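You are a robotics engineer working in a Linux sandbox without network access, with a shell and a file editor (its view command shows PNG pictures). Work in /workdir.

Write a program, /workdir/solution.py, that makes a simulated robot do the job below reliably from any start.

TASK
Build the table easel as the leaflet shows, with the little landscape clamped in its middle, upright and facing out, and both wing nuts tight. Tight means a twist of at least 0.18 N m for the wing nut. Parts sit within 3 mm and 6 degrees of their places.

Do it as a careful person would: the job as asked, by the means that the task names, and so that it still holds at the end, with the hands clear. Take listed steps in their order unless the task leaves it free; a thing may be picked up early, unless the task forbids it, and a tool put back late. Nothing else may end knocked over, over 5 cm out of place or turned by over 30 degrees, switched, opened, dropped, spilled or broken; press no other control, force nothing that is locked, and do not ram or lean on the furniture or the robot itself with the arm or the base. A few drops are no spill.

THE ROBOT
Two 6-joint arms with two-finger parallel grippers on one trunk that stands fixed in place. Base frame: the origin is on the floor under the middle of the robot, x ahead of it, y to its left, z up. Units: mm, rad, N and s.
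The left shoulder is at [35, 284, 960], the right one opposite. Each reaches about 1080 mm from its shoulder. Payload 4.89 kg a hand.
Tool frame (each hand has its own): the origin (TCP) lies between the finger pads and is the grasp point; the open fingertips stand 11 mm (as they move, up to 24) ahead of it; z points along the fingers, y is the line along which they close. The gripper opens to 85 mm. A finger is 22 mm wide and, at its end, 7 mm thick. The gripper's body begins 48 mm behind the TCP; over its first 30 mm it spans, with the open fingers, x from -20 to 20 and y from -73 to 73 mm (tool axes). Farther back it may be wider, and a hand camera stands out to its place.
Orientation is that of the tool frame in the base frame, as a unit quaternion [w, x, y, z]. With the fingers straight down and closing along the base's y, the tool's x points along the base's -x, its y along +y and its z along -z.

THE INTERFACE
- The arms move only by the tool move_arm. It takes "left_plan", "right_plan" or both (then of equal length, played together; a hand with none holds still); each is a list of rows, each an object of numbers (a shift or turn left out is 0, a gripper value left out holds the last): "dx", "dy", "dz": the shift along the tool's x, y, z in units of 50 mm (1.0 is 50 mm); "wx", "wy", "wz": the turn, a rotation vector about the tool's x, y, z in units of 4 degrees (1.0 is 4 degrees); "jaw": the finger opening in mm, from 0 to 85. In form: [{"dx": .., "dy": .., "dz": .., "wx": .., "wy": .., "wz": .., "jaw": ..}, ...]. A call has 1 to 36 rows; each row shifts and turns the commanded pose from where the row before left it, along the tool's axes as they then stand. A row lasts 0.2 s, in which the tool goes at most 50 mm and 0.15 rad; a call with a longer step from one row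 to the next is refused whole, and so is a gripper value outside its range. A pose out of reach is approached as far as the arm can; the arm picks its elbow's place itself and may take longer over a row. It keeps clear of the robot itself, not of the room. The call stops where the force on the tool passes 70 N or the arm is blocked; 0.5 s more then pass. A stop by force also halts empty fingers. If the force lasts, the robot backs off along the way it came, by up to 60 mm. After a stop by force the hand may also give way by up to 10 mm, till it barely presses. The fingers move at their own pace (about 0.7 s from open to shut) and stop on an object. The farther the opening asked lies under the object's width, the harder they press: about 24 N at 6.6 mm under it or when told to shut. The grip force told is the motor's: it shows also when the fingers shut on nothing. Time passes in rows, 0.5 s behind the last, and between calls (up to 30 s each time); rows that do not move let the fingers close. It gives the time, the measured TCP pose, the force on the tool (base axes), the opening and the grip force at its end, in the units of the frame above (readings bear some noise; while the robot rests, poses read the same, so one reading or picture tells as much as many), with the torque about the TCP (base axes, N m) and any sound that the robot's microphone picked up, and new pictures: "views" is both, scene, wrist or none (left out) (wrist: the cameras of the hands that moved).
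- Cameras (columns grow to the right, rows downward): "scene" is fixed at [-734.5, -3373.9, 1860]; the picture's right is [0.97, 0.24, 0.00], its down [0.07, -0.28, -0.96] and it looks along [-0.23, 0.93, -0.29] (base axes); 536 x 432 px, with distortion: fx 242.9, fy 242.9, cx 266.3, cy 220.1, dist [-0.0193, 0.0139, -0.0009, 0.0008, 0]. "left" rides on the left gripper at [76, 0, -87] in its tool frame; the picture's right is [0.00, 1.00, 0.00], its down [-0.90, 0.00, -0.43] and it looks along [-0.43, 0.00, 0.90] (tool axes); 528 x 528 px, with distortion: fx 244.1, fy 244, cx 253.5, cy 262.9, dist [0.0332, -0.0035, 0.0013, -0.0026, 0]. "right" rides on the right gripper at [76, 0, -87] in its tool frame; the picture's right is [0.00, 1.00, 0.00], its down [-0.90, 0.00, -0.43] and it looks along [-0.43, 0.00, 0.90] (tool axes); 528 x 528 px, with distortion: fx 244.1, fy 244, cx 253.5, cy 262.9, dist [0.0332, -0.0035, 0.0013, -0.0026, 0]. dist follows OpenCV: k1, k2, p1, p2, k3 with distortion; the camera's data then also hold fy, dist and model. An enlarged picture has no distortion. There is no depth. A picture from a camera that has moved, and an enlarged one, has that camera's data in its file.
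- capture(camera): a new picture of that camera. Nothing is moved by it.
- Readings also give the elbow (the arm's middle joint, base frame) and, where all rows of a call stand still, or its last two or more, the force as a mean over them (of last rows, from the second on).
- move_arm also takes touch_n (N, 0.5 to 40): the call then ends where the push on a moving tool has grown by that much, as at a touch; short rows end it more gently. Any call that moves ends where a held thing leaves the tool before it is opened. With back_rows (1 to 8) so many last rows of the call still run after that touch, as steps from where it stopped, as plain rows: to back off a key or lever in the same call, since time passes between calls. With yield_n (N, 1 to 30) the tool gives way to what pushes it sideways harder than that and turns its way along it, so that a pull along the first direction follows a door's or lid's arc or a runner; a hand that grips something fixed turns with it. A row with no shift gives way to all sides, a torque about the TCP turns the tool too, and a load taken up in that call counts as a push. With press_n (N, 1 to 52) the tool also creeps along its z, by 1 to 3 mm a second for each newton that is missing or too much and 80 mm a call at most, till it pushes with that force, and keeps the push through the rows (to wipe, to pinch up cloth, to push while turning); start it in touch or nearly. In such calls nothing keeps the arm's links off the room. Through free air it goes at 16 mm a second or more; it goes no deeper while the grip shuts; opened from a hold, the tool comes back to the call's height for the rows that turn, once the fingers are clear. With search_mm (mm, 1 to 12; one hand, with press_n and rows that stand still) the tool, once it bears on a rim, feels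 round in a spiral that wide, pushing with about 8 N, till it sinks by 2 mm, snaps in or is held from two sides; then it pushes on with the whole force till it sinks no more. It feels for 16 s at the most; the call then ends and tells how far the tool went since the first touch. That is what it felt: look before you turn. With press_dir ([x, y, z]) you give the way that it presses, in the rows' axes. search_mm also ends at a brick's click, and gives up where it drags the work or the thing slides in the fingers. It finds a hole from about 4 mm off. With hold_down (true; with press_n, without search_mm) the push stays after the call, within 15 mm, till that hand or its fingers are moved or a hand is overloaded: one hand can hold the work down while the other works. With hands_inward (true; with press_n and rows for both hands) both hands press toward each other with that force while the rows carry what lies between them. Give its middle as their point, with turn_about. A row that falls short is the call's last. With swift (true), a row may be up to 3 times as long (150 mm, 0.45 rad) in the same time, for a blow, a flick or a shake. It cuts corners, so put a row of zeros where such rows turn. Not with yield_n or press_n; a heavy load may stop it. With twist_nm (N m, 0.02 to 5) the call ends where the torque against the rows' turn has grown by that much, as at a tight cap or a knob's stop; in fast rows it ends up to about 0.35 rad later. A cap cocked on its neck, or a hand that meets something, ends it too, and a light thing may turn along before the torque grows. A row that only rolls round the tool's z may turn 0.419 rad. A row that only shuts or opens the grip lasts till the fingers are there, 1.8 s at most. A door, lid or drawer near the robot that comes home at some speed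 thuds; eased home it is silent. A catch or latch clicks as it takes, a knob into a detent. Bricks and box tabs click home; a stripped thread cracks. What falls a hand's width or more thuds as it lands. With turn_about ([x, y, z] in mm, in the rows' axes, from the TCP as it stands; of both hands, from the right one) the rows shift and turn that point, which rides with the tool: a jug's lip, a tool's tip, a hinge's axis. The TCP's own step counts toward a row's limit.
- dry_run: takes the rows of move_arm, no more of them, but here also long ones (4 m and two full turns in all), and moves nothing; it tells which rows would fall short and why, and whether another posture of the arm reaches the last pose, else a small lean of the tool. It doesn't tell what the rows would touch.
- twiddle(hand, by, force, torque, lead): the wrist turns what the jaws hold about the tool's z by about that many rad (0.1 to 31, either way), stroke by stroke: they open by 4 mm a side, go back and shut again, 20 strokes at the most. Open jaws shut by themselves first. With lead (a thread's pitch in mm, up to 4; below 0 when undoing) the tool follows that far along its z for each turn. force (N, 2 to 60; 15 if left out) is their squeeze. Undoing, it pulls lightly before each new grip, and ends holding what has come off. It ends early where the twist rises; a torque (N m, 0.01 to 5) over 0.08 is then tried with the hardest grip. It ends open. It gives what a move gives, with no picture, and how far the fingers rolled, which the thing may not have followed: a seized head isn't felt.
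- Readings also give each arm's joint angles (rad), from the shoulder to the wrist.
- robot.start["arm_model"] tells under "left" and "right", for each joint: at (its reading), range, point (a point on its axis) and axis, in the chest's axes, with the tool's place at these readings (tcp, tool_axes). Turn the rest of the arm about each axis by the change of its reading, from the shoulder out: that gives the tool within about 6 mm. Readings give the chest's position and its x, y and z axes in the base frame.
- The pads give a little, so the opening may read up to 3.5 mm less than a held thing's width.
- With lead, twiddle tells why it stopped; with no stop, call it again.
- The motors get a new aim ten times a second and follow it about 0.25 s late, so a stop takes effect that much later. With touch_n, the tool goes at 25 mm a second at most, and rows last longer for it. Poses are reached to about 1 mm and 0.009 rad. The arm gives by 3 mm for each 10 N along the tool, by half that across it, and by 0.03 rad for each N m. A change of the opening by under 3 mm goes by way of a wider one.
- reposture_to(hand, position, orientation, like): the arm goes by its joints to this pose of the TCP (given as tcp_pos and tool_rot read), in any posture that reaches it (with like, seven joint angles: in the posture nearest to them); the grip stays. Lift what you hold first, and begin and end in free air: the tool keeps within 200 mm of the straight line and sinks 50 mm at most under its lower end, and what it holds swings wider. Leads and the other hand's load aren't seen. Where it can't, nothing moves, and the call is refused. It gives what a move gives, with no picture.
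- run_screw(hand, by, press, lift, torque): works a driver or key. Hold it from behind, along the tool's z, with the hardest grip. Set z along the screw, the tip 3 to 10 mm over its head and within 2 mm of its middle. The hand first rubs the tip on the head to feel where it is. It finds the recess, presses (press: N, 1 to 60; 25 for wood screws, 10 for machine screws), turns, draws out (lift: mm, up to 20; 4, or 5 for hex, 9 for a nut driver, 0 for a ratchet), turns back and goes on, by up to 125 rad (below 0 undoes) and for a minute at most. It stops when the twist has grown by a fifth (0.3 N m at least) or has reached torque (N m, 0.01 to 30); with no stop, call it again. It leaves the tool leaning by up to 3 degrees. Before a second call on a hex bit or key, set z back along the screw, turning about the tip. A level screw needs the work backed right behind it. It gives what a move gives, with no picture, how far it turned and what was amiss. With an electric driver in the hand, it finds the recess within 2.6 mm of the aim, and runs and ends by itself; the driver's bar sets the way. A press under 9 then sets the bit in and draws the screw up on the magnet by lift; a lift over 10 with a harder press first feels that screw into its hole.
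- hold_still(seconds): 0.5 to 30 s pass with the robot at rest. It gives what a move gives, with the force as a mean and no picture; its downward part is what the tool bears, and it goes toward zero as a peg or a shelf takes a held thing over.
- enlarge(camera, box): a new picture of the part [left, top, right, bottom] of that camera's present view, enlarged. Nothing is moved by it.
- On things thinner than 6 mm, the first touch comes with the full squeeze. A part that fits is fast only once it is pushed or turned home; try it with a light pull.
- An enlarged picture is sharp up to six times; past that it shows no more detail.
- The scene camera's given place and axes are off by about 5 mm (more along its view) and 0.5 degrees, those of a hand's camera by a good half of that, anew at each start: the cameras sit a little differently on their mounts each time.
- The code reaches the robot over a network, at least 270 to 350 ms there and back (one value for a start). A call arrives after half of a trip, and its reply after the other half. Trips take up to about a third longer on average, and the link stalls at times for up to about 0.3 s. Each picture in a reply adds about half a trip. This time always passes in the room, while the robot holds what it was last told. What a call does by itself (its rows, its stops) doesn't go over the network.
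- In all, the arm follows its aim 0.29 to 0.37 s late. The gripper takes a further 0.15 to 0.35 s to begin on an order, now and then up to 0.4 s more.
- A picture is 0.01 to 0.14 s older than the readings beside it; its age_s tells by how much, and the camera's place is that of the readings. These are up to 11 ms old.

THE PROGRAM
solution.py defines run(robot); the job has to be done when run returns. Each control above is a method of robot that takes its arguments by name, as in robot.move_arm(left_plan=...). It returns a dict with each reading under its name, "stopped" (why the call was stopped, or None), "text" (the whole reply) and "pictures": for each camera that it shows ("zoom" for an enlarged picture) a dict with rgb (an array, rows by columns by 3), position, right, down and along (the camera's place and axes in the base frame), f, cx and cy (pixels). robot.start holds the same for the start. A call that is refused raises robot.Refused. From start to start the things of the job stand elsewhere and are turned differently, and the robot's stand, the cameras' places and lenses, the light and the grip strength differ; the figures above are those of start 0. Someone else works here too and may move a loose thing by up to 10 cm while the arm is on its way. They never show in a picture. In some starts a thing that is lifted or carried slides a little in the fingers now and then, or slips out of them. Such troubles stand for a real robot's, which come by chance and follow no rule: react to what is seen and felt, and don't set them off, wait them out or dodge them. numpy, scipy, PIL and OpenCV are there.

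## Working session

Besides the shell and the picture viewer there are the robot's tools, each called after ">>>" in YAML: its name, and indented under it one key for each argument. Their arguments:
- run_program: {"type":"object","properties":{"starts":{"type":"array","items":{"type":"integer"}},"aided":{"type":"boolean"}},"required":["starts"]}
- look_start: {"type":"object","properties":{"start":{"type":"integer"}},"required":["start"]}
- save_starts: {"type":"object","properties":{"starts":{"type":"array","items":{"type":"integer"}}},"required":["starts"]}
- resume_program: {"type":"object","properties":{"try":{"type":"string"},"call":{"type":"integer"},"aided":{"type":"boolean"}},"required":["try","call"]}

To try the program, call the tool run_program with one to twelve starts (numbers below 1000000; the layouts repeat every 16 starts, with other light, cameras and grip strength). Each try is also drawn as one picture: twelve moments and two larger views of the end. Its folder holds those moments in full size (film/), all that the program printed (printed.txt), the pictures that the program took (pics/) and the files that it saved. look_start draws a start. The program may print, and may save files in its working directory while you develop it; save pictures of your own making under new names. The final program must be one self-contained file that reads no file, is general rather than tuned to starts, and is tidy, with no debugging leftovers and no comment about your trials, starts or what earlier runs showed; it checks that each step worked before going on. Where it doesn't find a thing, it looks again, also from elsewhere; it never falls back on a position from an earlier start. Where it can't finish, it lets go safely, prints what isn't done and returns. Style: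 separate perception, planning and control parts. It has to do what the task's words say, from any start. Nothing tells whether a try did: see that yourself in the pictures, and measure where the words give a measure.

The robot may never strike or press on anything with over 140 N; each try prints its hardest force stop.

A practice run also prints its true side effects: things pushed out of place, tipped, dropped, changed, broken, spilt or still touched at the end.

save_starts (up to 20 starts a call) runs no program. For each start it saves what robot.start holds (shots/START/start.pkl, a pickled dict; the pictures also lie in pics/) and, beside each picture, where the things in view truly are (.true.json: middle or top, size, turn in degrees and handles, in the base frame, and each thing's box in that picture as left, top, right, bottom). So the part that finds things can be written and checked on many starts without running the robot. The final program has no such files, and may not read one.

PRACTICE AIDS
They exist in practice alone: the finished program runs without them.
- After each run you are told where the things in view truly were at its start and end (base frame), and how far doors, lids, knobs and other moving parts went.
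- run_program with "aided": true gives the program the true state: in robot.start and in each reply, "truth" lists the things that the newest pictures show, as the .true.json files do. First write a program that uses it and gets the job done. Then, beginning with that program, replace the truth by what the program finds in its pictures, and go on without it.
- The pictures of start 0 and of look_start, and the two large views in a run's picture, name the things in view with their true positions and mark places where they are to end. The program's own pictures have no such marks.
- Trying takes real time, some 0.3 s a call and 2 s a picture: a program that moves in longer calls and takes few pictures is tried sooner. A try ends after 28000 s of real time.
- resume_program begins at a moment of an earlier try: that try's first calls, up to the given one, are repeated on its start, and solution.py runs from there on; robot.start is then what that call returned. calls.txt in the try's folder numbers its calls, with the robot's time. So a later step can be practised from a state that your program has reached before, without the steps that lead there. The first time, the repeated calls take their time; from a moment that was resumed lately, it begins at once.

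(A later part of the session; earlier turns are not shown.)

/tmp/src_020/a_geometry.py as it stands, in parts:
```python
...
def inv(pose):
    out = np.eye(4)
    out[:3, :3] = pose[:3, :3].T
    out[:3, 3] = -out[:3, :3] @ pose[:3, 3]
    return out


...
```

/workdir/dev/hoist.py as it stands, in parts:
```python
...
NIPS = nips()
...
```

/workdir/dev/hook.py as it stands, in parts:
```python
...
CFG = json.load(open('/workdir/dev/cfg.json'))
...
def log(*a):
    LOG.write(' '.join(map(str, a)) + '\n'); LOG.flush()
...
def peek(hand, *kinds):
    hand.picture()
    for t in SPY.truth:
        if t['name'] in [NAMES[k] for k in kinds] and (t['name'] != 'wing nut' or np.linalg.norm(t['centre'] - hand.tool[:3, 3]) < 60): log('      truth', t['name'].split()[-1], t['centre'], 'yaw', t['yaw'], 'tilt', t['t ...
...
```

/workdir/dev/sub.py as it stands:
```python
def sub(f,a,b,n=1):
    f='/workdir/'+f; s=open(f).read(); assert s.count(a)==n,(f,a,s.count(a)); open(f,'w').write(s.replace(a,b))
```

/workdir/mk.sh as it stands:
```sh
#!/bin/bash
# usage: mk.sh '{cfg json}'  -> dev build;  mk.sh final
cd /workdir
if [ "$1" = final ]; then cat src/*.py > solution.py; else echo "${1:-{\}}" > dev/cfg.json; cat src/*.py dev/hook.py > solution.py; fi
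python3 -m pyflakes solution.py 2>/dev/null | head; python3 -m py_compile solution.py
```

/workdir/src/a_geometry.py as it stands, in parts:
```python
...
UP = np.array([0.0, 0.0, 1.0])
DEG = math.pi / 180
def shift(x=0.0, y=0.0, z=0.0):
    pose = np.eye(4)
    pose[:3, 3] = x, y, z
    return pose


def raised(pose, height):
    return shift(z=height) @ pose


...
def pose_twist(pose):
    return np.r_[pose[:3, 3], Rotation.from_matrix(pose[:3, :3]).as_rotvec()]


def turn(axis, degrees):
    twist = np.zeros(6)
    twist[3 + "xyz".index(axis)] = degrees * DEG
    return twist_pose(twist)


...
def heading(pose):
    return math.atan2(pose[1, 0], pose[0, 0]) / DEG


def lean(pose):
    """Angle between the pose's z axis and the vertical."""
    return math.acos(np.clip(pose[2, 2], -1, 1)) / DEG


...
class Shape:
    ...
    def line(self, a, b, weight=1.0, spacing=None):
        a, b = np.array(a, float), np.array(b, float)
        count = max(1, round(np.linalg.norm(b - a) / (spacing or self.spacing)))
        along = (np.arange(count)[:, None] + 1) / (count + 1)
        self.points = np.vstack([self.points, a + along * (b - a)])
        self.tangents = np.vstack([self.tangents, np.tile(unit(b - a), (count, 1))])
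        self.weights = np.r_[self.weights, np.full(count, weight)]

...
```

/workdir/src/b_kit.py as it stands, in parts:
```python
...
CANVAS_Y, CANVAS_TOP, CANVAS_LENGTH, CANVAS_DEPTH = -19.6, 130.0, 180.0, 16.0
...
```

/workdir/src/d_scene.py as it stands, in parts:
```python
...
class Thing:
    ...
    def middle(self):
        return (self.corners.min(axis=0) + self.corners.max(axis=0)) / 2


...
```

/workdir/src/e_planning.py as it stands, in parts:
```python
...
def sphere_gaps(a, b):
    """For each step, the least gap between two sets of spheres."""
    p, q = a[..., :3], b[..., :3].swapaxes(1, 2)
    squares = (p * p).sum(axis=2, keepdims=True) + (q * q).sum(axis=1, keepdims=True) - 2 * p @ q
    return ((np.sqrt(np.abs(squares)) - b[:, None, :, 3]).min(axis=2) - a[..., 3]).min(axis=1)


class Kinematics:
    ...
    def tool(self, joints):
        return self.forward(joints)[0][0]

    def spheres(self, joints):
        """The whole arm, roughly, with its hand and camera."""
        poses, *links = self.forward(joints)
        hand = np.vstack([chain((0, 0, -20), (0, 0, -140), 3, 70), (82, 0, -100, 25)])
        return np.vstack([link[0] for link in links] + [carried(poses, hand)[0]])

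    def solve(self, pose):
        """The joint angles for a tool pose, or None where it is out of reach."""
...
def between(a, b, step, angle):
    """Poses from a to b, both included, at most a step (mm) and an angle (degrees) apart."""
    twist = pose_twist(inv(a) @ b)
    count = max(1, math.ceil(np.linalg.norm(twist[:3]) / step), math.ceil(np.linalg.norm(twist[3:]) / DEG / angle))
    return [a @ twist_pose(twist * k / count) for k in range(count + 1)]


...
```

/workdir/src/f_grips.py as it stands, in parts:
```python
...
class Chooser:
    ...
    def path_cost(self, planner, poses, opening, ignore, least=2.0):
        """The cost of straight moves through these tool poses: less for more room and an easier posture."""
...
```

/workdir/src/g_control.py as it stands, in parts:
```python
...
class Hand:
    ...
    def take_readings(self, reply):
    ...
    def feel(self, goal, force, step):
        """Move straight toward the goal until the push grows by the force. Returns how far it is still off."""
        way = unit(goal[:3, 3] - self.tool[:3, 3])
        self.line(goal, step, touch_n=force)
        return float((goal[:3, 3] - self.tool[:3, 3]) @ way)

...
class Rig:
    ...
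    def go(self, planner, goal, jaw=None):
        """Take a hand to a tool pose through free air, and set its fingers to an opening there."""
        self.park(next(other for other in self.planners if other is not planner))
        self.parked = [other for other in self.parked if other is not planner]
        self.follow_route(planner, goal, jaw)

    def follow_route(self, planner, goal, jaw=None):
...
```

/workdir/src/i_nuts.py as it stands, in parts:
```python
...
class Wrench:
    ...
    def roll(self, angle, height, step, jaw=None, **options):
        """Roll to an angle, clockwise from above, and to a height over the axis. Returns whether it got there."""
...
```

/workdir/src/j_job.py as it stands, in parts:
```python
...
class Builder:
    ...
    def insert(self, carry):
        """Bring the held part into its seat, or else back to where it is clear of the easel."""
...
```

```bash
cd /workdir; cat src/d_scene.py; cat dev/u3.py; cat dev/lib.py
```

```text
# ======================================================================================
# Perception, part 3: what is known of the things on the table.
# ======================================================================================

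class Thing:
    """A part or other thing; its pose is None while it is lost or in a hand."""

    def __init__(self, kind):
        self.kind, self.shape = kind, SHAPES[kind]
        self.pose = None
        self.seat = None
        self.rest = RESTS[kind][0]

    @property
    def corners(self):
        return apply(self.pose, self.shape.corners)

    @property
    def middle(self):
        return (self.corners.min(axis=0) + self.corners.max(axis=0)) / 2


def upright_frame(shape, pose):
    """In the shape's frame: a frame under its middle with the axes of the robot's base."""
    corners = apply(pose, shape.corners)
    return inv(pose) @ shift(*corners.mean(axis=0)[:2], corners[:, 2].min())


def sliding(shape, pose, distance, angle, height=0.0):
    """The freedom of a thing that may have slid and turned on the table."""
    return freedom_in(upright_frame(shape, pose), (distance, distance, height), (0, 0, angle))


def best_views(shape, pose, views, blockers, count=4):
    """The views that show most of a shape, largest."""
    def worth(view):
        edges = Edges(shape, pose, view, blockers)
        return np.linalg.norm(edges.pull, axis=1).sum()
    return sorted(views, key=worth, reverse=True)[:count] if len(views) > count else views


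class Scene:
    """The table, the things on it, and the room that they leave."""

    CLUTTER_HEIGHT = 115.0
    LIKE, SURE = 0.62, 0.8    # likenesses that tell a thing, and that it lies flat
    # For some things a colour, the share of it that they should show, and the points on them that show it.
    MARKS = {"upright": (brassy, 0.25, box_corners((-1, 1), (-1, 1), (250, 256, 262))),
             "nut": (brassy, 0.25, np.vstack([circle((0, 0, 10.8), 5.5, 6), box_corners((-13, 13), (0,), (12, 15))])),
             "canvas": (painted, 0.25, box_corners((-60, -20, 20, 60), (-8.2,), (40, 70, 100))),
             "leaflet": (papery, 0.7, np.array([(x, 0.53 * z - 96, z) for x in range(-190, 200, 38)
                                                for z in (15, 90, 165, 240)]))}
    SKY = box_corners(range(-70, 71, 20), (-8.2,), (80, 106, 112))

    def __init__(self, headroom, elbowroom):
        self.headroom = headroom    # the height under which all counts as taken until the table is surveyed
        self.elbowroom = elbowroom  # and how far an arm may reach until the leaflet has shown where the wall is
        self.table = None
        self.clutter = self.patch = self.wall = None
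        self.shunned = []           # points of the table where a part could not be put down
        self.holder_empty = False
        kinds = "base canvas holder leaflet ledge clamp rail upright upright nut nut".split()
        self.things = [Thing(kind) for kind in kinds]
        self.base, self.canvas, self.holder, self.leaflet = self.things[:4]

    def of_kind(self, kind):
        return [thing for thing in self.things if thing.kind == kind]

    def placed(self, but=()):
        return [thing for thing in self.things if thing.pose is not None and thing not in but]

    def easel(self):
        return [self.base] + [thing for thing in self.things if thing.seat is not None]

    def move_easel(self, pose):
        """Note a new pose of the base; the mounted parts go along."""
        motion = pose @ inv(self.base.pose)
        for part in self.easel():
            part.pose = motion @ part.pose

    def face_out(self):
        """The base is the same both ways round: call the side toward the robot and away from the leaflet its front."""
        if self.base.pose[:2, 1] @ (self.leaflet.pose[:2, 1] + unit(self.base.pose[:2, 3])) < 0:
            self.base.pose = self.base.pose @ turn("z", 180)

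    def open_seats(self, kind):
        taken = [thing.seat[:3, 3] for thing in self.of_kind(kind) if thing.seat is not None]
        return [seat for seat in SEATS[kind] if not any(np.allclose(seat[:3, 3], spot) for spot in taken)]

    def seat_pose(self, kind, seat, spot):
        """Where a seat is, going by the parts that bear it, and of the two studs by that nearer to the spot."""
        if kind == "upright":
            return self.base.pose @ seat
        if kind == "canvas":
            ledge = self.of_kind("ledge")[0]
            pose = ledge.pose @ inv(ledge.seat) @ seat
            return pose @ shift(x=-(inv(self.base.pose) @ pose)[0, 3])
        if kind == "nut":
            holes = apply(self.of_kind("rail")[0].pose, box_corners((-POST_X, POST_X), (0,), (RAIL_TOP,)))
            pose = self.base.pose @ seat
            pose[:2, 3] = min(holes, key=lambda hole: np.linalg.norm(hole - pose[:3, 3]))[:2]
            return pose
        posts = sorted(self.of_kind("upright"), key=lambda post: post.seat[0, 3])
        tips = [apply(post.pose, (0, 0, STUD_TIP)) for post in posts]
        across = self.of_kind("clamp")[0].pose[:3, 0] if kind == "rail" else tips[1] - tips[0]
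        frame = shift(*np.mean(tips, axis=0)) @ turn("z", math.atan2(across[1], across[0]) / DEG) @ shift(z=-STUD_Z)
        if kind == "rail":
            near = np.argmin([np.linalg.norm(tip - spot) for tip in tips])
            frame[:3, 3] += tips[near] - apply(frame, (posts[near].seat[0, 3], 0, STUD_Z))
        return frame @ seat

    def blockers(self, *but):
        return [(thing.shape, thing.pose) for thing in self.placed(but)]

    def gaps(self, spheres, ignore=()):
        """Each sphere's clearance."""
        points = spheres[..., :3].reshape(-1, 3)
        gaps = points[:, 2] - (self.table if self.clutter is not None else self.headroom)
        if "table" in ignore:
            gaps += 1000
        for thing in self.placed(ignore):
            local = apply(inv(thing.pose), points)
            near = (np.maximum(thing.shape.low - local, local - thing.shape.high) < 90).all(axis=1)
            for solid in thing.shape.solids if near.any() else ():
                gaps[near] = np.minimum(gaps[near], solid.clearance(local[near]))
        if self.wall is not None:
            gaps = np.minimum(gaps, self.wall_gaps(points))
        if self.clutter is not None:
            above = points[:, 2] - self.table - self.CLUTTER_HEIGHT
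            low = above < 90
            beside = self.clutter.query(points[low, :2], distance_upper_bound=90)[0]
            gaps[low] = np.minimum(gaps[low], np.hypot(np.maximum(above[low], 0), beside) - 2)
        return gaps.reshape(spheres.shape[:-1]) - spheres[..., 3]

    def wall_gaps(self, points):
        """Clearance from the wall, and from the shelves and cupboards that may line it on either side of the work."""
        x, y, z = apply(inv(self.wall), points).T
        shelves, cupboards = -150 - y, np.maximum(-370 - y, z - 350)
        return np.minimum(110 - y, np.maximum(630 - np.abs(x), np.minimum(shelves, cupboards)))

    def mark_ground(self):
        """Note the patch of the table that the things have shown to be there, and the wall behind the leaflet.

        The long things lie roughly square to that wall.
        """
        long_things = self.placed(self.of_kind("nut") + [self.holder])
        headings = np.array([heading(inv(self.leaflet.pose) @ thing.pose) for thing in long_things])
        square = np.angle(np.exp(4j * DEG * headings).sum(), deg=True) / 4
        self.wall = self.leaflet.pose @ turn("z", square)
        corners = np.vstack([thing.corners for thing in self.placed([self.leaflet])])[:, :2]
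        self.patch = ConvexHull(corners).equations

    def overhang(self, points):
        """How far each point lies outside the patch."""
        return (points[..., :2] @ self.patch[:, :2].T + self.patch[:, 2]).max(axis=-1)

    def supports(self, thing, poses):
        """At which of these poses the middle half of a thing lies over the patch."""
        core = (thing.shape.corners + thing.shape.corners.mean(axis=0)) / 2
        return self.overhang(np.einsum("nij,kj->nki", poses[:, :3, :3], core) + poses[:, None, :3, 3]).max(axis=1) < 0

    def patch_points(self):
        points = Ground(self.base.middle, 500, 22.0).level(self.table).reshape(-1, 3)
        return points[self.overhang(points) < -10]

    def spots(self, thing):
        """Points of the patch with some room around them for a thing."""
        points = self.patch_points()
        for spot in self.shunned:
            points = points[np.linalg.norm(points - spot, axis=1) > 70]
        return points[self.gaps(np.c_[points + 10 * UP, 0 * points[:, 0]], [thing, "table"]) > 20]

    def map_clutter(self, views):
        ground = Ground(self.base.middle, 640, 4.0)
        patches = vivid_patches(views, ground, self.table, self.blockers())
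        self.clutter = cKDTree(np.vstack([patches, ground.xy[0, 0] - 1e4]))

    def is_taken(self, thing, pose):
        """Whether the thing, at this pose, would lie in another."""
        points = apply(pose, thing.shape.points[::5] * 0.8 + thing.shape.corners.mean(axis=0) * 0.2)
        inside = np.zeros(len(points), bool)
        for other in self.placed([thing, self.holder]):
            for solid in other.shape.solids:
                inside |= solid.clearance(apply(inv(other.pose), points)) < 2.0
        return inside.mean() > (0.4 if thing.kind in ("nut", "canvas") else 0.12)

    def likeness(self, thing, pose, views):
        """How well the views bear out the thing at a pose, from 0 to 1: by its edges, and its colour if it tells."""
        blockers = self.blockers(thing)
        score = agreement(thing.shape, pose, best_views(thing.shape, pose, views, blockers), blockers)
        if thing is self.leaflet:
            score *= 1.2    # its upper edges hardly show against a pale wall
        if thing.kind in self.MARKS:
            colour = self.colouring(thing, pose, views)
            score *= 0.8 if colour is None else 0.5 + 0.5 * colour
        return score

    def colouring(self, thing, pose, views):
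        """How well the views show a thing's telling colour at a pose, from 0 to 1. None if it is out of sight."""
        test, full, points = self.MARKS[thing.kind]
        opaque = [(thing.shape, pose)] if thing in (self.canvas, self.leaflet) else []
        share = colour_share(test, pose, points, views, self.blockers(thing) + opaque)
        return share and ramp(share, 0.4 * full, full)

    def turn_canvas(self, views):
        """Set the canvas's pose by its painting: paint in front and sky above. Returns whether that turned it."""
        canvas, pose = self.canvas, self.canvas.pose
        front, back = (self.colouring(canvas, pose @ turn("z", yaw), views) for yaw in (0, 180))
        if (0.3 if back is None else back) > (0.3 if front is None else front):
            pose = pose @ turn("z", 180)
        inverted = pose @ shift(z=canvas.shape.high[2]) @ turn("y", 180)
        sky, land = (colour_share(bluish, way, self.SKY, views, self.blockers()) for way in (pose, inverted))
        if sky is not None and land is not None and land > sky + 0.03:
            pose = inverted
        if pose is canvas.pose:
            return False
        self.put(canvas, pose)
        canvas.seat = None
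        return True

    def places(self, thing, rest, views, centre, radius):
        blockers = self.blockers(thing)
        if thing is self.leaflet:
            return leaflet_places(views, Ground(centre, radius + 100, 4.0), self.table, 6, blockers)
        if thing.kind == "nut":
            places = nut_places(views, Ground(centre, radius), self.table, 7, blockers)
            yaws = (0,) if lean(rest) < 45 else (-30, 0, 30, 150, 180, 210)
            return [place @ turn("z", yaw) for place in places for yaw in yaws]
        yaws = np.arange(0, 360 if thing.kind in ONE_SIDED else 180, 2.5)
        places = outline_places(thing.shape, rest, yaws, views, Ground(centre, radius), self.table, 7)
        return places + [place @ turn("z", 180) for place in places if thing.kind in ONE_SIDED]

    def fit_resting(self, thing, guess, views):
        """The pose near a guess at which the views show a thing that rests on the table."""
        distance, angle = {"nut": (3, 8), "leaflet": (10, 1.5)}.get(thing.kind, (3, 1.5))
        blockers = self.blockers(thing)
        return fit_pose(thing.shape, guess, best_views(thing.shape, guess, views, blockers),
                        sliding(thing.shape, guess, distance, angle), blockers)

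    def rests(self, thing):
        """How a thing may rest unless it has toppled."""
        return [shift(z=HOLDER_FLOOR)] if thing is self.canvas and not self.holder_empty else RESTS[thing.kind]

    def candidates(self, thing, views, centre, radius, rests=None):
        """Poses on the table at which the views may show a thing, as (likeness, pose), best first."""
        guesses = [place @ rest for rest in rests or self.rests(thing)
                   for place in self.places(thing, rest, views, centre, radius)]
        poses = [self.fit_resting(thing, guess, views) for guess in guesses if not self.is_taken(thing, guess)]
        return sorted(((self.likeness(thing, pose, views), pose) for pose in poses), key=first, reverse=True)

    def fit_fallen(self, thing, guess, views):
        """The pose near a rough guess at which the views show a thing that may lean on another."""
        doubts = {"nut": [(2, 2, 2), (14, 14, 8)], "canvas": [(6, 9, 6), (11, 3, 8)]}
        shifts, turns = np.array(doubts.get(thing.kind, [(10, 4, 5), (4, 4, 3)]))
        blockers = self.blockers(thing)
        views = best_views(thing.shape, guess, views, blockers)
        for loose in (1.0, 0.5, 0.25) if thing is self.canvas else (1.0, 0.5):
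            freedom = freedom_in(shift(*thing.shape.corners.mean(axis=0)), loose * shifts, loose * turns)
            guess = fit_pose(thing.shape, guess, views, freedom, blockers)
        return guess

    def fallen_part(self, part, views, centre, radius):
        """Poses at which the views may show a part that has toppled or leans on another, as (likeness, pose)."""
        found = self.candidates(part, views, centre, radius, self.rests(part) + TOPPLED[part.kind])
        if found and found[0][0] < self.SURE:
            poses = [self.fit_fallen(part, pose, views) for _, pose in found[:6]]
            found += [(self.likeness(part, pose, views) - 0.05, pose) for pose in poses if is_propped(part.kind, pose)]
        return found

    def fallen_canvas(self, canvas, views, centre, radius):
        """The same for the canvas, which is so large that it mostly comes to lie on other things."""
        if not self.holder_empty:
            return self.candidates(canvas, views, centre, radius)
        face_down, _, on_end = TOPPLED["canvas"][1:4]
        found = self.candidates(canvas, views, centre, radius, self.rests(canvas) + [on_end])
        if not found or found[0][0] < self.SURE:
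            places = canvas_places(views, Ground(centre, radius + 100, 4.0), self.table, 2, self.blockers(canvas))
            rests = [raised(face_down, 12)] + [resting("canvas", turn("x", tilt)) for tilt in (55, 125)]
            guesses = [pose for _, pose in found[:3]] + [place @ rest for place in places for rest in rests]
            poses = [self.fit_fallen(canvas, guess, views) for guess in guesses]
            poses += [pose @ turn("z", 180) for pose in poses]
            found += [(self.likeness(canvas, pose, views), pose) for pose in poses]
        return found

    def suspects(self, thing, views, centre, radius):
        """The best pose at each place where the views may show a fallen thing, as (likeness, pose), best first."""
        shape, blockers = thing.shape, self.blockers(thing)
        search = self.fallen_canvas if thing is self.canvas else self.fallen_part
        found = search(thing, views, centre, radius)
        found = sorted((pair for pair in found if not self.is_taken(thing, pair[1])), key=first, reverse=True)
        best = []
        while found:
            middles = np.array([apply(pose, shape.corners.mean(axis=0)) for _, pose in found])
            here = np.linalg.norm(middles - middles[0], axis=1) < 30
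            rivals = [pair for pair in itertools.compress(found, here) if pair[0] > found[0][0] - 0.15]
            views_here = best_views(shape, found[0][1], views, blockers)
            best.append(max(rivals, key=lambda pair: evidence(shape, pair[1], views_here, blockers)))
            found = list(itertools.compress(found, ~here))
        return best

    def find(self, things, views, centre, radius):
        """Look for the lost ones of these things. Returns those that are still lost."""
        for kind in dict.fromkeys(thing.kind for thing in things if thing.pose is None):
            lost = [thing for thing in things if thing.kind == kind and thing.pose is None]
            for likeness, pose in self.candidates(lost[0], views, centre, radius):
                if lost and likeness > self.LIKE and not self.is_taken(lost[0], pose):
                    self.put(lost.pop(0), pose)
        return [thing for thing in things if thing.pose is None]

    def put(self, thing, pose):
        """Note where a loose thing lies. The canvas's holder is under it until it is first taken out."""
        thing.pose = pose
        thing.rest = nearest_rest(thing.kind, pose)
        if thing is self.canvas and not self.holder_empty:
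            self.holder.pose = raised(pose, -HOLDER_FLOOR)
src=open('/workdir/dev/p1.py').read().split("if __name__")[0]; exec(src); exec(open('/workdir/dev/hoist.py').read())
if sys.argv[1]=='n':
    for n in NIPS: print(round(n[0],1),tuple(map(float,n[2])),end='; ')
    sys.exit()
def setup(s):
    sc=scene_of(s); pl=rig(s,sc); ch=Chooser(sc,pl); sc.face_out(); sc.holder_empty=True
    for p in pl: p.hand.joints=p.PARKED; p.hand.aim=p.arm.tool(p.PARKED)
    for kind in ('upright','ledge'):
        for t,seat in zip(sc.of_kind(kind),SEATS[kind]): t.pose,t.seat=sc.base.pose@seat,seat
    return sc,pl,ch
def flat(sc,r):
    while True:
        c=sc.base.middle[:2]+r.uniform(-350,350,2)
        if sc.overhang(c)>30: continue
        p=shift(*c,sc.table)@turn('z',r.uniform(0,360))@TOPPLED['canvas'][1+r.integers(2)]
        pts=apply(p,box_corners(np.linspace(-90,90,19),(0,),np.linspace(0,130,14)))
        if sc.gaps(np.c_[pts,0*pts[:,0]],[sc.canvas,'table']).min()>2: return p
if __name__=='__main__':
  for s in map(int,sys.argv[1:]):
    sc,pl,ch=setup(s); r=np.random.default_rng(s); o=[]; t=time.time()
    for k in range(6):
        sc.put(sc.canvas,flat(sc,r)); h=hoists(ch,sc.canvas)
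        o.append('(%d,%d):%s'%(*sc.canvas.middle[:2],''.join(str(x[1]) for x in h) or '-'))
    print(s,*o,round(time.time()-t),flush=True)
import sys, glob, json, pickle, time
sys.path.insert(0,'/workdir/dev')
from mont import mont
for f in sorted(glob.glob('/workdir/src/*.py')): exec(compile(open(f).read(),f,'exec'))
np.set_printoptions(precision=2,suppress=True,linewidth=160)
def truth_of(s):
    th={}
    for c in ['left','right','scene']:
        for t in json.load(open(f'/workdir/shots/{s%16}/pics/000_{c}.true.json'))['things']: th[(t['name'],tuple(t['centre']))]=t
    return list(th.values())
def draw(shape,pose,view,blockers=(),im=None):
    im=np.asarray(view.lens['rgb'])[...,::-1].copy() if im is None else im
    e=Edges(shape,pose,view,blockers)
    if len(e.points)==0: return im
    o,s=e.match(1.5)
    for p,oo,ss in zip(e.pixels,o,s):
        cv2.circle(im,tuple(np.rint(p*16).astype(int)),14,(0,255,0) if abs(oo)<1.8*e.slack and ss>.2 else (0,0,255),-1,cv2.LINE_AA,4)
    return im
def load_survey(s):
    d=pickle.load(open(f'/workdir/data/s{s}.pkl','rb')); st=d['start']; side=d['main']
    m=Mount(pose_from_axes(st['arm_model'][side]['tool_axes'],st[side+'_tcp_pos']),st['pictures'][side])
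    return d,m,[View(p,m,85) for p in d['wide']],[View(p,m,85) for p in d['zoom']]
def load_fits(run):
    F=pickle.load(open(f'/workdir/runs/{run}/fits.pkl','rb')); cache={}
    for f in F:
        vs=[]
        for lens,given,corr,col,op in f['views']:
            if id(lens) not in cache:
                m=Mount.__new__(Mount); m.given,m.correction,m.table_colour,m.lens=given,corr,col,lens
                cache[id(lens)]=View(lens,m,op)
            vs.append(cache[id(lens)])
        f['views']=vs; f['shape']=SHAPES[f['kind']]; f['blockers']=[(SHAPES[k],p) for k,p in f['blockers']]
    return F
class FakeRobot: pass
def offline_state(f):
    st = pickle.load(open(f, 'rb')); robot=FakeRobot(); robot.start = st['start']; b = Builder(robot); sc = b.scene
    vars(sc).update(st['scene']); b.rig.centre = st['centre']; b.rig.parked = [b.rig.planners[i] for i in st['parked']]
    for t, d in zip(sc.things, st['things']): vars(t).update(d)
    for p, d in zip(b.rig.planners, st['hands']):
        vars(p.hand).update(d['hand']); p.hand.hold = Grip(*p.hand.hold) if isinstance(p.hand.hold,tuple) else None; vars(p.hand.mount).update(d['mount']); p.hand.load = None if d['load'] is None else sc.things[d['load']]
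    return b
from PIL import Image
def run_views(run, b, lo=1, hi=10**6, zoom=False):
    out=[]
    for f in sorted(glob.glob(f'/workdir/runs/{run}/pics/*.png')):
        n,cam=f.split('/')[-1][:-4].split('_')[:2]
        if not lo<=int(n)<=hi or cam not in ('left','right'): continue
        j=json.load(open(f[:-4]+'.json')); j['rgb']=np.array(Image.open(f).convert('RGB'))
        hand=b.rig.planners[cam=='right'].hand
        j={**hand.mount.lens, **j}
        v=View(j,hand.mount,85); v.n=int(n); out.append(v)
    return out
def pics_by_call(run):
    calls=[int(l.split()[0]) for l in open(f'/workdir/runs/{run}/calls.txt') if l.split() and l.split()[-1] in ('capture','enlarge')]
    fs=[f for f in sorted(glob.glob(f'/workdir/runs/{run}/pics/*.png'),key=lambda f:int(f.split('/')[-1].split('_')[0])) if not f.split('/')[-1].startswith('000')]
    return dict(zip(calls,fs[-len(calls):])) if len(fs)>=len(calls) else dict(zip(calls[-len(fs):],fs))
def view_of(f,hand,opening):
    j=json.load(open(f[:-4]+'.json')); j['rgb']=np.array(Image.open(f).convert('RGB'))
    return View(j if 'zoom' in f else {**hand.mount.lens,**j},hand.mount,opening)
def last_state(run): return sorted(glob.glob(f'/workdir/runs/{run}/state_*.pkl'),key=lambda f:int(f.split('_')[-1][:-4]))[-1]
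def replay_survey(run, find=True):
    """Builder + wide views of a run's survey, from its saved pictures."""
    s=int(run.split('start')[1]); robot=FakeRobot(); robot.start=pickle.load(open(f'/workdir/shots/{s%16}/start.pkl','rb'))
    for c in ('left','right'):
        j=json.load(open(f'/workdir/runs/{run}/pics/000_{c}.json')); robot.start['pictures'][c].update({k:j[k] for k in ('f','fy','cx','cy','dist') if k in j})
    b=Builder(robot); sc=b.scene; pl=b.rig.surveyor(); P=list(pics_by_call(run).items())
    iz=[i for i,(n,f) in enumerate(P) if 'zoom' in f]; z=[iz[0]]
    while len(z)<5 and z[-1]+2 in iz: z.append(z[-1]+2)
    V=lambda i:view_of(P[i][1],pl.hand,85)
    views=[V(i) for i in range(z[0]-1)]; level=table_height(views[:2],b.rig.centre-280*UP); centre=np.r_[b.rig.centre[:2],level]
    pl.hand.mount.table_colour=None
    b.looker.find_base(views,centre)
    b.looker.look_around_base=lambda p:([V(i-1) for i in z],[V(i) for i in z])
    views+=b.looker.calibrate(pl); sc.table=sc.base.pose[2,3]
    more=[V(i) for i in range(z[-1]+1,iz[len(z)])]
    if find: sc.find([t for t in sc.things if t is not sc.holder and t.kind!='nut'],views,centre,560)
    return b,views,more,centre
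def drops(pattern='043'):
    for f in sorted(glob.glob(f'/workdir/runs/{pattern}*/drop.pkl')):
        run=f.split('/')[-2]; d=pickle.load(open(f,'rb')); b=offline_state(last_state(run)); hand=b.rig.planners[d['side']=='right'].hand
        yield run,b,d,[View(l,hand.mount,d['opening']) for l in d['first']],[View(l,hand.mount,d['opening']) for l in d['more']]
def grid(ims,cols,size):
    ims=[cv2.resize(i,(size,size),interpolation=cv2.INTER_AREA) for i in ims]; ims+=[0*ims[0]]*(-len(ims)%cols)
    cv2.imwrite('/workdir/pics/t.png',np.vstack([np.hstack(ims[i:i+cols]) for i in range(0,len(ims),cols)]))
```

```bash
cd /workdir; grep -n "def fingertip_reach" -A 28 src/c_vision.py; ls runs | tail -30; ls dev
```

```text
7:def fingertip_reach(opening):
8-    """How far the fingertips stand ahead of the TCP; they swing forward as they shut."""
9-    swing = math.asin(opening / 114.3 - 0.087)
10-    return 11.0 + 53.5 * (math.cos(swing) - math.cos(41 * DEG))
11-
12-
13-def gripper_shape(opening):
14-    """What of the gripper can come between its own camera and the work, in the tool frame."""
15-    shape = Shape()
16-    tip, pad = fingertip_reach(opening), opening / 2
17-    shape.solid(box_corners((-20, 20), (-36, 36), (-100, -54)))
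18-    for side in (-1, 1):
19-        shape.solid(np.vstack([box_corners((-11, 11), (side * pad, side * (pad + 7)), (tip,)),
20-                               box_corners((-11, 11), (side * pad, side * (pad + 14)), (tip - 8, tip - 38))]))
21-        shape.solid(np.vstack([box_corners((-19, 19), (side * pad, side * (pad + 30)), (tip - 36,)),
22-                               box_corners((-19, 19), (side * 6, side * 72), (-80,))]))
23-    return shape
24-
25-
26-class Mount:
27-    """Where a hand's camera sits: as the robot gives it, and the correction found for it."""
28-
29-    def __init__(self, tool, picture):
30-        self.given = inv(tool) @ self.given_pose(picture)
31-        self.correction = np.eye(4)
32-        self.lens = picture
33-        self.table_colour = None
34-
35-    @staticmethod
053_start240
053_start241
053_start242
054_start1016
054_start1017
054_start1018
054_start1019
054_start1020
054_start1021
054_start1022
054_start1023
054_start1024
054_start1025
054_start1026
054_start1027
055_start233
056_start233
057_start140
058_start240
058_start243
058_start244
058_start245
058_start246
058_start247
058_start248
058_start249
058_start250
058_start251
058_start252
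058_start253
base.py
c1.py
c2.py
cfg.json
cnt.py
d1.py
d2.py
d3.py
d4.py
d5.py
d6.py
e1.py
e10.py
e11.py
e12.py
e13.py
e14.py
e15.py
e16.py
e2.py
e3.py
e4.py
e5.py
e6.py
e7.py
e8.py
e9.py
hoist.py
hook.py
kin0.py
lib.py
m1.py
m2.py
m2lib.py
m3.py
m4.py
measure.py
mont.py
n1.py
n2.py
ortho_dbg.py
p1.py
p2.py
p3.py
p4.py
p5.py
p6.py
p7.py
p8.py
pv.py
q1.py
q2.py
q3.py
q4.py
q5.py
q6.py
q7.py
q8.py
r1.py
r2.py
r3.py
r4.py
r5.py
r6.py
s1.py
s2.py
s3.py
s4.py
s5.py
s6.py
s7.py
s8.py
s_leaf.py
shapes_dev.py
smoke.py
sub.py
t1.py
t2.py
t3.py
t4.py
tip.py
u1.py
u2.py
u3.py
v1.py
w1.py
w2.py
x.py
```

```bash
cd /workdir; cat > dev/h1.py <<'EOF'
exec(open('/workdir/dev/hoist.py').read())
sc, ch = b.scene, b.chooser; thing = sc.canvas
log('canvas', thing.middle, heading(thing.pose), lean(thing.pose))
def plan(ch, thing, inset=16):
    out = []
    for quarter in range(4):
        length, height = np.roll((179.4, 129.5), quarter)
        edge = shift(z=CANVAS_TOP / 2) @ turn("y", 90 * quarter) @ shift(z=height / 2 - inset)
        E = thing.pose @ edge
        end = shift(*thing.middle[:2], sc.table + height - inset) @ turn('z', heading(E))
        P = [shift(*E[:3, 3]) @ turn('z', heading(E)), raised(end, 12), end]
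        for pls in (ch.planners, ch.planners[::-1]):
            sides = []
            for pl, yaw in zip(pls, (0, 180)):
                ok = []
                for cost, nip, d in NIPS:
                    hold = turn('z', yaw) @ shift(length / 2) @ nip
                    off = turn('z', yaw) @ shift(length / 2 + 8) @ nip
                    path = [raised(P[0] @ off, 40), P[0] @ off] + [p @ hold for p in P] + [end @ off]
                    if any(pl.arm.solve(p) is None for p in path): continue
                    c = cost + ch.path_cost(pl, path, 0, [thing])
                    if c < math.inf: ok.append((c, [pl.arm.solve(p) for p in path], d, path))
                    if len(ok) > 11: break
                sides.append(ok)
                if not ok: break
            if len(sides) == 2:
                for a, c in sorted(itertools.product(*sides), key=lambda ab: ab[0][0] + ab[1][0]):
                    gap = min(sphere_gaps(pls[0].arm.spheres(qa)[None], pls[1].arm.spheres(qb)[None])[0] for qa, qb in zip(a[1][::2], c[1][::2]))
                    if gap > 25: out.append((a[0] + c[0] + (0, 3, 5, 3)[quarter], quarter, pls, (a[3], c[3]), a[2], c[2], P)); break
    return sorted(out, key=first)
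o = plan(ch, thing)
for x in o: log('option', x[0], x[1], x[2][0].hand.side, x[4], x[5])
_, quarter, pls, paths, _, _, P = o[0]
b.rig.go(pls[0], paths[0][0], 0.1)
b.rig.follow_route(pls[1], paths[1][0], 0.1); b.rig.parked = []
for pl, path in zip(pls, paths): pl.hand.feel(path[1], 5.0, 4.0)
peek(pls[0].hand, 'canvas')
def both(points, **kw):
    plans = {}
    for pl in pls:
        steps = np.diff(points, axis=0) @ pl.hand.aim[:3, :3] / 50
        plans[pl.hand.side + '_plan'] = [dict(zip(('dx', 'dy', 'dz'), s)) for s in steps.tolist()]
    r = robot.move_arm(**plans, **kw)
    for pl in pls:
        pl.hand.take_readings(r); pl.hand.aim, pl.hand.doubt = pl.hand.tool, 4.0
        log('   ', pl.hand.side, pl.hand.tool[:3, 3], pl.hand.force)
    peek(pls[0].hand, 'canvas'); return r
a, top, end = (p[:3, 3] for p in P)
F = CFG.get('F', 4.0)
r = both(np.linspace(a, a, 8), hands_inward=True, press_n=F); log(r['text'][:1500])
r = both(np.linspace(a, top, 20), hands_inward=True, press_n=F)
r = both(np.linspace(top, top, 4), hands_inward=True, press_n=F)
r = both(np.linspace(top, end - UP, 10), hands_inward=True, press_n=F)
for pl, path in zip(pls, paths):
    pl.hand.line(path[-1], 2.0); peek(pls[0].hand, 'canvas')
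for pl, path in zip(pls, paths):
    pl.hand.line(raised(path[-1], 50), 8.0)
peek(pls[0].hand, 'canvas')
EOF
./mk.sh '{"state":"/workdir/runs/058_start244/state_179.pkl","script":"/workdir/dev/h1.py"}'; ls runs/058_start244/*.pkl
```

```text
runs/058_start244/state_179.pkl
runs/058_start244/state_30.pkl
runs/058_start244/state_48.pkl
runs/058_start244/state_65.pkl
runs/058_start244/state_83.pkl
```

>>> resume_program:
  try: "058_start244"
  call: 179
  aided: true

```text
start 244: the program ran to its end; ended at 542 s after 22 calls; force stops 0; side effects: none; picture: runs/059_start244/film.png
truly, at the start (base frame, mm): easel base middle [745.0, 93.0, 741.0], turned -142.0 degrees; easel upright middle [511.0, 83.0, 727.0], turned -46.0 degrees; easel upright middle [499.0, 175.0, 727.0], turned -43.0 degrees; dark easel ledge middle [643.0, -38.0, 735.0], turned -44.0 degrees; little landscape middle [899.0, -91.0, 791.0], turned -32.0 degrees; pale easel clamp middle [845.0, -157.0, 732.0], turned -51.0 degrees; head rail middle [761.0, -217.0, 727.0], turned -47.0 degrees; wing nut middle [685.0, -292.0, 729.0], turned 22.0 degrees; leaflet middle [868.0, 288.0, 853.0], turned -45.0 degrees; brass thumb nut middle [829.0, -349.0, 735.0], turned -45.0 degrees
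truly, at the end (base frame, mm): easel base middle [748.0, 95.0, 741.0], turned -142.0 degrees; easel upright middle [791.0, 129.0, 859.0], turned -142.0 degrees; easel upright middle [704.0, 61.0, 859.0], turned -142.0 degrees; dark easel ledge middle [743.0, 102.0, 797.0], turned -142.0 degrees; little landscape middle [573.0, 32.0, 728.0], turned -59.0 degrees; pale easel clamp middle [845.0, -157.0, 732.0], turned -51.0 degrees; head rail middle [761.0, -217.0, 727.0], turned -47.0 degrees; wing nut middle [912.0, -10.0, 729.0], turned 118.0 degrees; canvas holder middle [899.0, -91.0, 730.0], turned -32.0 degrees; leaflet middle [868.0, 288.0, 853.0], turned -45.0 degrees
calls 201 cpu 3 real 25
```

```bash
cd /workdir; cut -c1-330 runs/059_start244/log.txt
```

```text
canvas [552.8  17.5 728.7] 120.00830095099734 90.19963986334858
option 2.0 0 left (15, 0, -168, np.float64(7.8), np.float64(0.7)) (15, 0, -168, np.float64(7.8), np.float64(0.7))
option 5.477340304138447 0 right (15, -40, -168, np.float64(8.7), np.float64(0.7)) (15, 20, -12, np.float64(8.3), np.float64(0.7))
option 6.206604724088027 1 right (15, 0, -12, np.float64(7.8), np.float64(0.7)) (15, -20, -168, np.float64(8.3), np.float64(0.7))
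option 7.0 2 right (15, 0, -168, np.float64(7.8), np.float64(0.7)) (15, 0, -168, np.float64(7.8), np.float64(0.7))
option 7.1590091278471135 1 left (15, 20, -12, np.float64(8.3), np.float64(0.7)) (15, -20, -168, np.float64(8.3), np.float64(0.7))
option 7.952404403759106 2 left (15, 0, -168, np.float64(7.8), np.float64(0.7)) (15, -20, -168, np.float64(8.3), np.float64(0.7))
  #180 t502 move_arm {'left_plan': 25}  tcp [538.6 144.3 787.8] F [0.4 1.  0. ] T [ 2. -1. -1.] gap 32.1  
  #181 t504 move_arm {'left_plan': 1} [0.1] tcp [538.6 144.4 787.8] F [-0.3  0.3  0.6] T [1. 1. 2.] gap 0.0  
  #182 t511 move_arm {'right_plan': 27}  tcp [647.2 -60.9 785.6] F [-0.2  0.2  0.4] T [0. 1. 2.] gap 85.2  
  #183 t513 move_arm {'right_plan': 1} [0.1] tcp [647.4 -61.  785.5] F [ 0.   0.3 -1. ] T [2. 2. 1.] gap 0.0  
  #184 t516 move_arm {'left_plan': 10, 'touch_n': 5.0}  tcp [541.1 143.6 748.5] F [ 0.3  0.3 -0.2] T [ 0.  0. -1.] gap 0.0  
  #185 t519 move_arm {'right_plan': 10, 'touch_n': 5.0}  tcp [649.8 -59.8 749.1] F [-0.6  0.7 -0.2] T [-4.  0.  1.] gap 0.0  
      truth landscape [552.0, 17.0, 728.0] yaw -60.0 tilt 90 foot 720.0
  #187 t522 move_arm {'left_plan': 7, 'right_plan': 7, 'hands_inward': True, 'press_n': 4.0}  tcp [544.6 137.7 748.6] F [ 0.1 -0.1  0.6] T [-4.  1.  2.] gap 0.0  
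    left [544.6 137.7 748.6] [-0.  -0.1  0. ]
    right [646.2 -52.7 749.1] [ 0.   0.1 -0. ]
      truth landscape [552.0, 17.0, 728.0] yaw -60.0 tilt 90 foot 720.0
t: 521.5
left_tcp_pos: [544.6, 137.7, 748.6]
left_tool_rot: [0.078, 0.906, -0.403, 0.106]
left_ft_force: [0.1, -0.1, 0.6]
left_mean force: [-0.03, -0.13, 0.02]
left_ft_torque: [-0.04, 0.01, 0.02]
left_finger_gap: 0.0
left_grasp_force: 26.8
left_joint angles: [0.197, 0.559, 0.0, 2.147, 2.88, 1.374, 2.52]
left_elbow: [281.1, 370.0, 1321.3]
right_tcp_pos: [646.2, -52.7, 749.1]
right_tool_rot: [-0.104, 0.403, 0.906, 0.078]
right_ft_force: [1.4, -0.9, 0.1]
right_mean force: [0.01, 0.09, -0.03]
right_ft_torque: [0.01, 0.01, 0.01]
right_finger_gap: 0.0
right_grasp_force: 26.8
right_joint angles: [0.274, 0.777, 0.0, 1.567, 2.281, 1.318, 1.103]
right_elbow: [343.1, -333.2, 1263.3]
left joints allow a turn about the tool's z of: [5.585, -0.524]
right joints allow a turn about the tool's z of: [1.92, -4.014]
chest position: [-0.0, -0.2, 960.0]
chest axes: [[1.0, 0.0, 0.0], [0.0, 1.0, 0.0], [0.0, 0.0, 1.0]]
  #189 t527 move_arm {'left_plan': 19, 'right_plan': 19, 'hands_inward': True, 'press_n': 4.0}  tcp [502.  111.7 866.1] F [-1.5  3.  -0.7] T [ 8.  2. -3.] gap 0.0  
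    left [502.  111.7 866.1] [-1.5  3.  -0.7]
    right [602.6 -76.8 866.6] [ 1.6 -3.4 -0.2]
      truth landscape [529.0, 3.0, 804.0] yaw -60.0 tilt 143 foot 746.0
  #191 t529 move_arm {'left_plan': 3, 'right_plan': 3, 'hands_inward': True, 'press_n': 4.0}  tcp [501.9 111.  865.2] F [-2.2  3.6 -0.5] T [11.  3. -2.] gap 0.0  
    left [501.9 111.  865.2] [-1.6  3.2 -0.4]
    right [602.8 -77.1 866.7] [ 1.9 -3.3 -0.8]
      truth landscape [529.0, 3.0, 804.0] yaw -60.0 tilt 143 foot 746.0
  #193 t532 move_arm {'left_plan': 9, 'right_plan': 9, 'hands_inward': True, 'press_n': 4.0}  tcp [502.7 111.8 852.7] F [-2.5  3.5 -0.4] T [10.  2. -4.] gap 0.0  
    left [502.7 111.8 852.7] [-2.5  3.5 -0.4]
    right [602.3 -76.7 854. ] [ 2.6 -4.4 -0.9]
      truth landscape [529.0, 4.0, 791.0] yaw -60.0 tilt 144 foot 733.0
  #195 t534 move_arm {'left_plan': 5}  tcp [499.1 118.1 854.4] F [0.4 0.1 0.3] T [ 0.  0. -1.] gap 0.0  heard: thud
      truth landscape [573.0, 32.0, 728.0] yaw -59.0 tilt 90 foot 720.0
  #197 t536 move_arm {'right_plan': 5}  tcp [606.7 -84.5 853.8] F [ 0.  -0.1  0.3] T [-7.  3.  0.] gap 0.0  
      truth landscape [573.0, 32.0, 728.0] yaw -59.0 tilt 90 foot 720.0
  #199 t539 move_arm {'left_plan': 7}  tcp [498.6 121.5 902.9] F [-0.3  0.2  0.2] T [-2.  1.  2.] gap 0.0  
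  #200 t542 move_arm {'right_plan': 7}  tcp [606.6 -84.5 904. ] F [-0.3 -0.2  0.6] T [ 2. -1. -1.] gap 0.0  
      truth landscape [573.0, 32.0, 728.0] yaw -59.0 tilt 90 foot 720.0
STATE 201
PRINT calls 201 cpu 3 real 25
```

View /workdir/runs/059_start244/film.png

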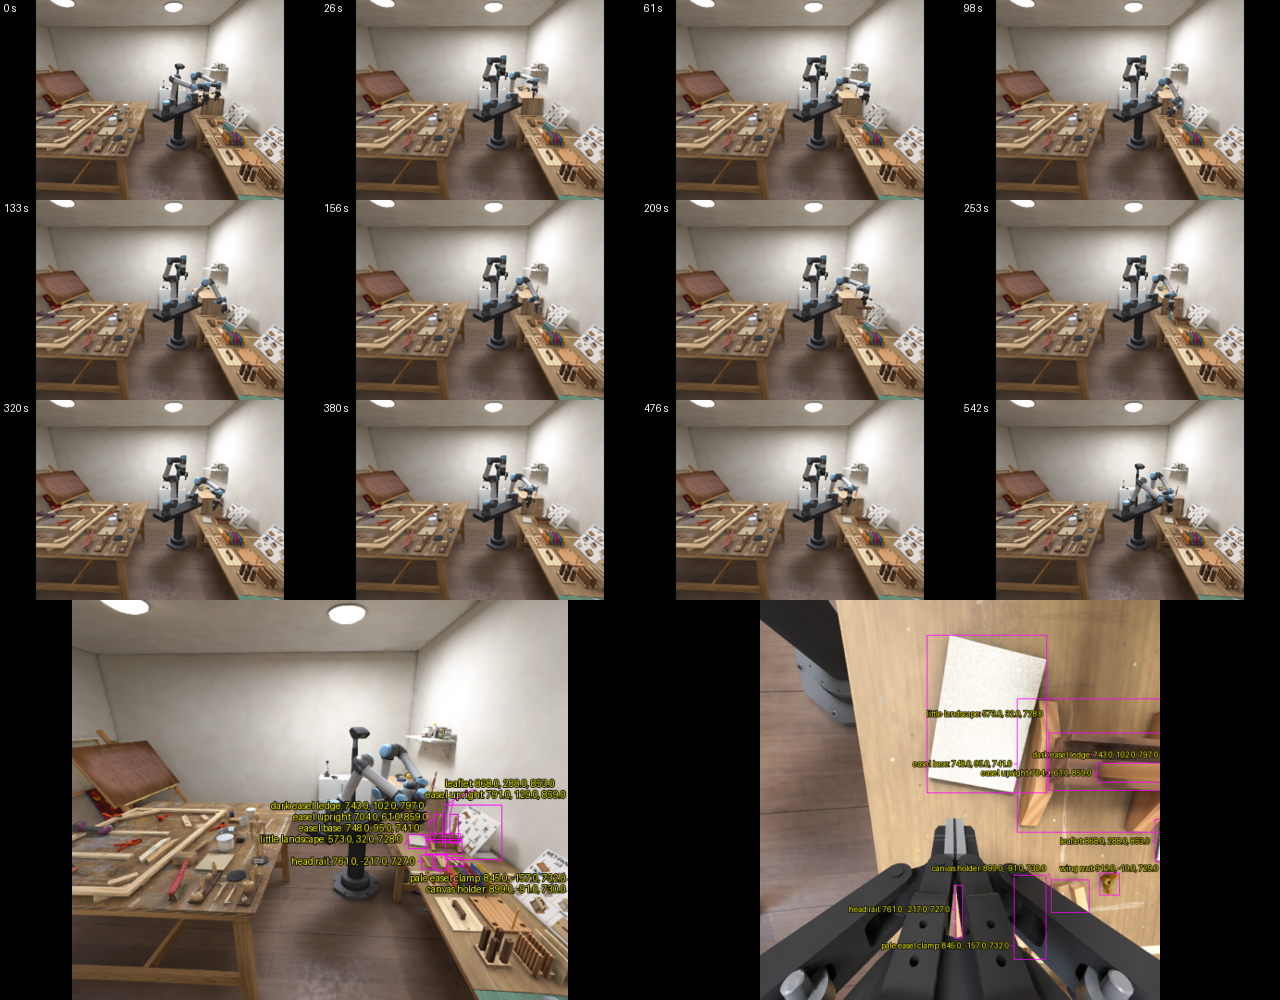

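```bash
cd /workdir; python3 - <<'EOF'
import sys; sys.path.insert(0,'dev')
from sub import sub
s=open('dev/h1.py').read()
s=s.replace("sc, ch = b.scene","NIPS = [n for n in NIPS if n[2][0] == CFG['out']]\nsc, ch = b.scene")
s=s[:s.index("def both(")]+'''
def both(poses, **kw):
    plans = {}
    for pl, path in zip(pls, poses):
        steps = np.array([pose_twist(inv(a) @ c) for a, c in zip(path, path[1:])]) / np.repeat([50, 4 * DEG], 3)
        plans[pl.hand.side + '_plan'] = [dict(zip(('dx', 'dy', 'dz', 'wx', 'wy', 'wz'), s)) for s in steps.tolist()]
    r = robot.move_arm(**plans, **kw)
    for pl in pls:
        pl.hand.take_readings(r); pl.hand.aim, pl.hand.doubt = pl.hand.tool, 4.0
        log('   ', pl.hand.side, pl.hand.tool[:3, 3], pl.hand.force)
    peek(pls[0].hand, 'canvas'); return r
F = CFG.get('F', 4.0); kw = dict(hands_inward=True, press_n=F)
both([between(p[1], p[2], 4.1, 9) + [p[2]] * 4 for p in paths], **kw)
both([between(p[2], p[3], 7, 9) for p in paths], **kw)
rock = lambda angles: [[P[1] @ turn('x', s * a) @ inv(P[1]) @ p[3] for a in angles] for s, p in zip((1, -1), paths)]
both(rock((0, 4, 8, 8, 4, 0, -4, -8, -8, -4, 0)), **kw)
both(rock((0, 3, 6, 6, 3, 0, -3, -5, -5, -2, 1, 3, 3, 0, -1.5, -1.5, 0)), **kw)
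both([between(p[3], raised(p[4], -1), 1.5, 9) for p in paths], **kw)
for pl, path in zip(pls, paths):
    pl.hand.line(path[-1], 2.0); peek(pls[0].hand, 'canvas')
for pl, path in zip(pls, paths):
    pl.hand.line(raised(path[-1], 50), 8.0)
peek(pls[0].hand, 'canvas')
'''
open('dev/h1.py','w').write(s)
EOF
./mk.sh '{"state":"/workdir/runs/058_start244/state_179.pkl","script":"/workdir/dev/h1.py","out":26,"F":3}'
```

```text
(no output)
```

>>> resume_program:
  try: "058_start244"
  call: 179
  aided: true

```text
start 244: the program ran to its end; ended at 547 s after 24 calls; force stops 0; side effects: none; picture: runs/060_start244/film.png
truly, at the start (base frame, mm): easel base middle [745.0, 93.0, 741.0], turned -142.0 degrees; easel upright middle [511.0, 83.0, 727.0], turned -46.0 degrees; easel upright middle [499.0, 175.0, 727.0], turned -43.0 degrees; dark easel ledge middle [643.0, -38.0, 735.0], turned -44.0 degrees; little landscape middle [899.0, -91.0, 791.0], turned -32.0 degrees; pale easel clamp middle [845.0, -157.0, 732.0], turned -51.0 degrees; head rail middle [761.0, -217.0, 727.0], turned -47.0 degrees; wing nut middle [685.0, -292.0, 729.0], turned 22.0 degrees; leaflet middle [868.0, 288.0, 853.0], turned -45.0 degrees; brass thumb nut middle [829.0, -349.0, 735.0], turned -45.0 degrees
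truly, at the end (base frame, mm): easel base middle [748.0, 95.0, 741.0], turned -142.0 degrees; easel upright middle [791.0, 129.0, 859.0], turned -142.0 degrees; easel upright middle [704.0, 61.0, 859.0], turned -142.0 degrees; dark easel ledge middle [743.0, 102.0, 797.0], turned -142.0 degrees; little landscape middle [588.0, 39.0, 749.0], turned -61.0 degrees; pale easel clamp middle [845.0, -157.0, 732.0], turned -51.0 degrees; head rail middle [761.0, -217.0, 727.0], turned -47.0 degrees; wing nut middle [912.0, -10.0, 729.0], turned 118.0 degrees; wing nut middle [685.0, -292.0, 729.0], turned 22.0 degrees; canvas holder middle [899.0, -91.0, 730.0], turned -32.0 degrees; leaflet middle [868.0, 288.0, 853.0], turned -45.0 degrees
calls 203 cpu 3 real 28
```

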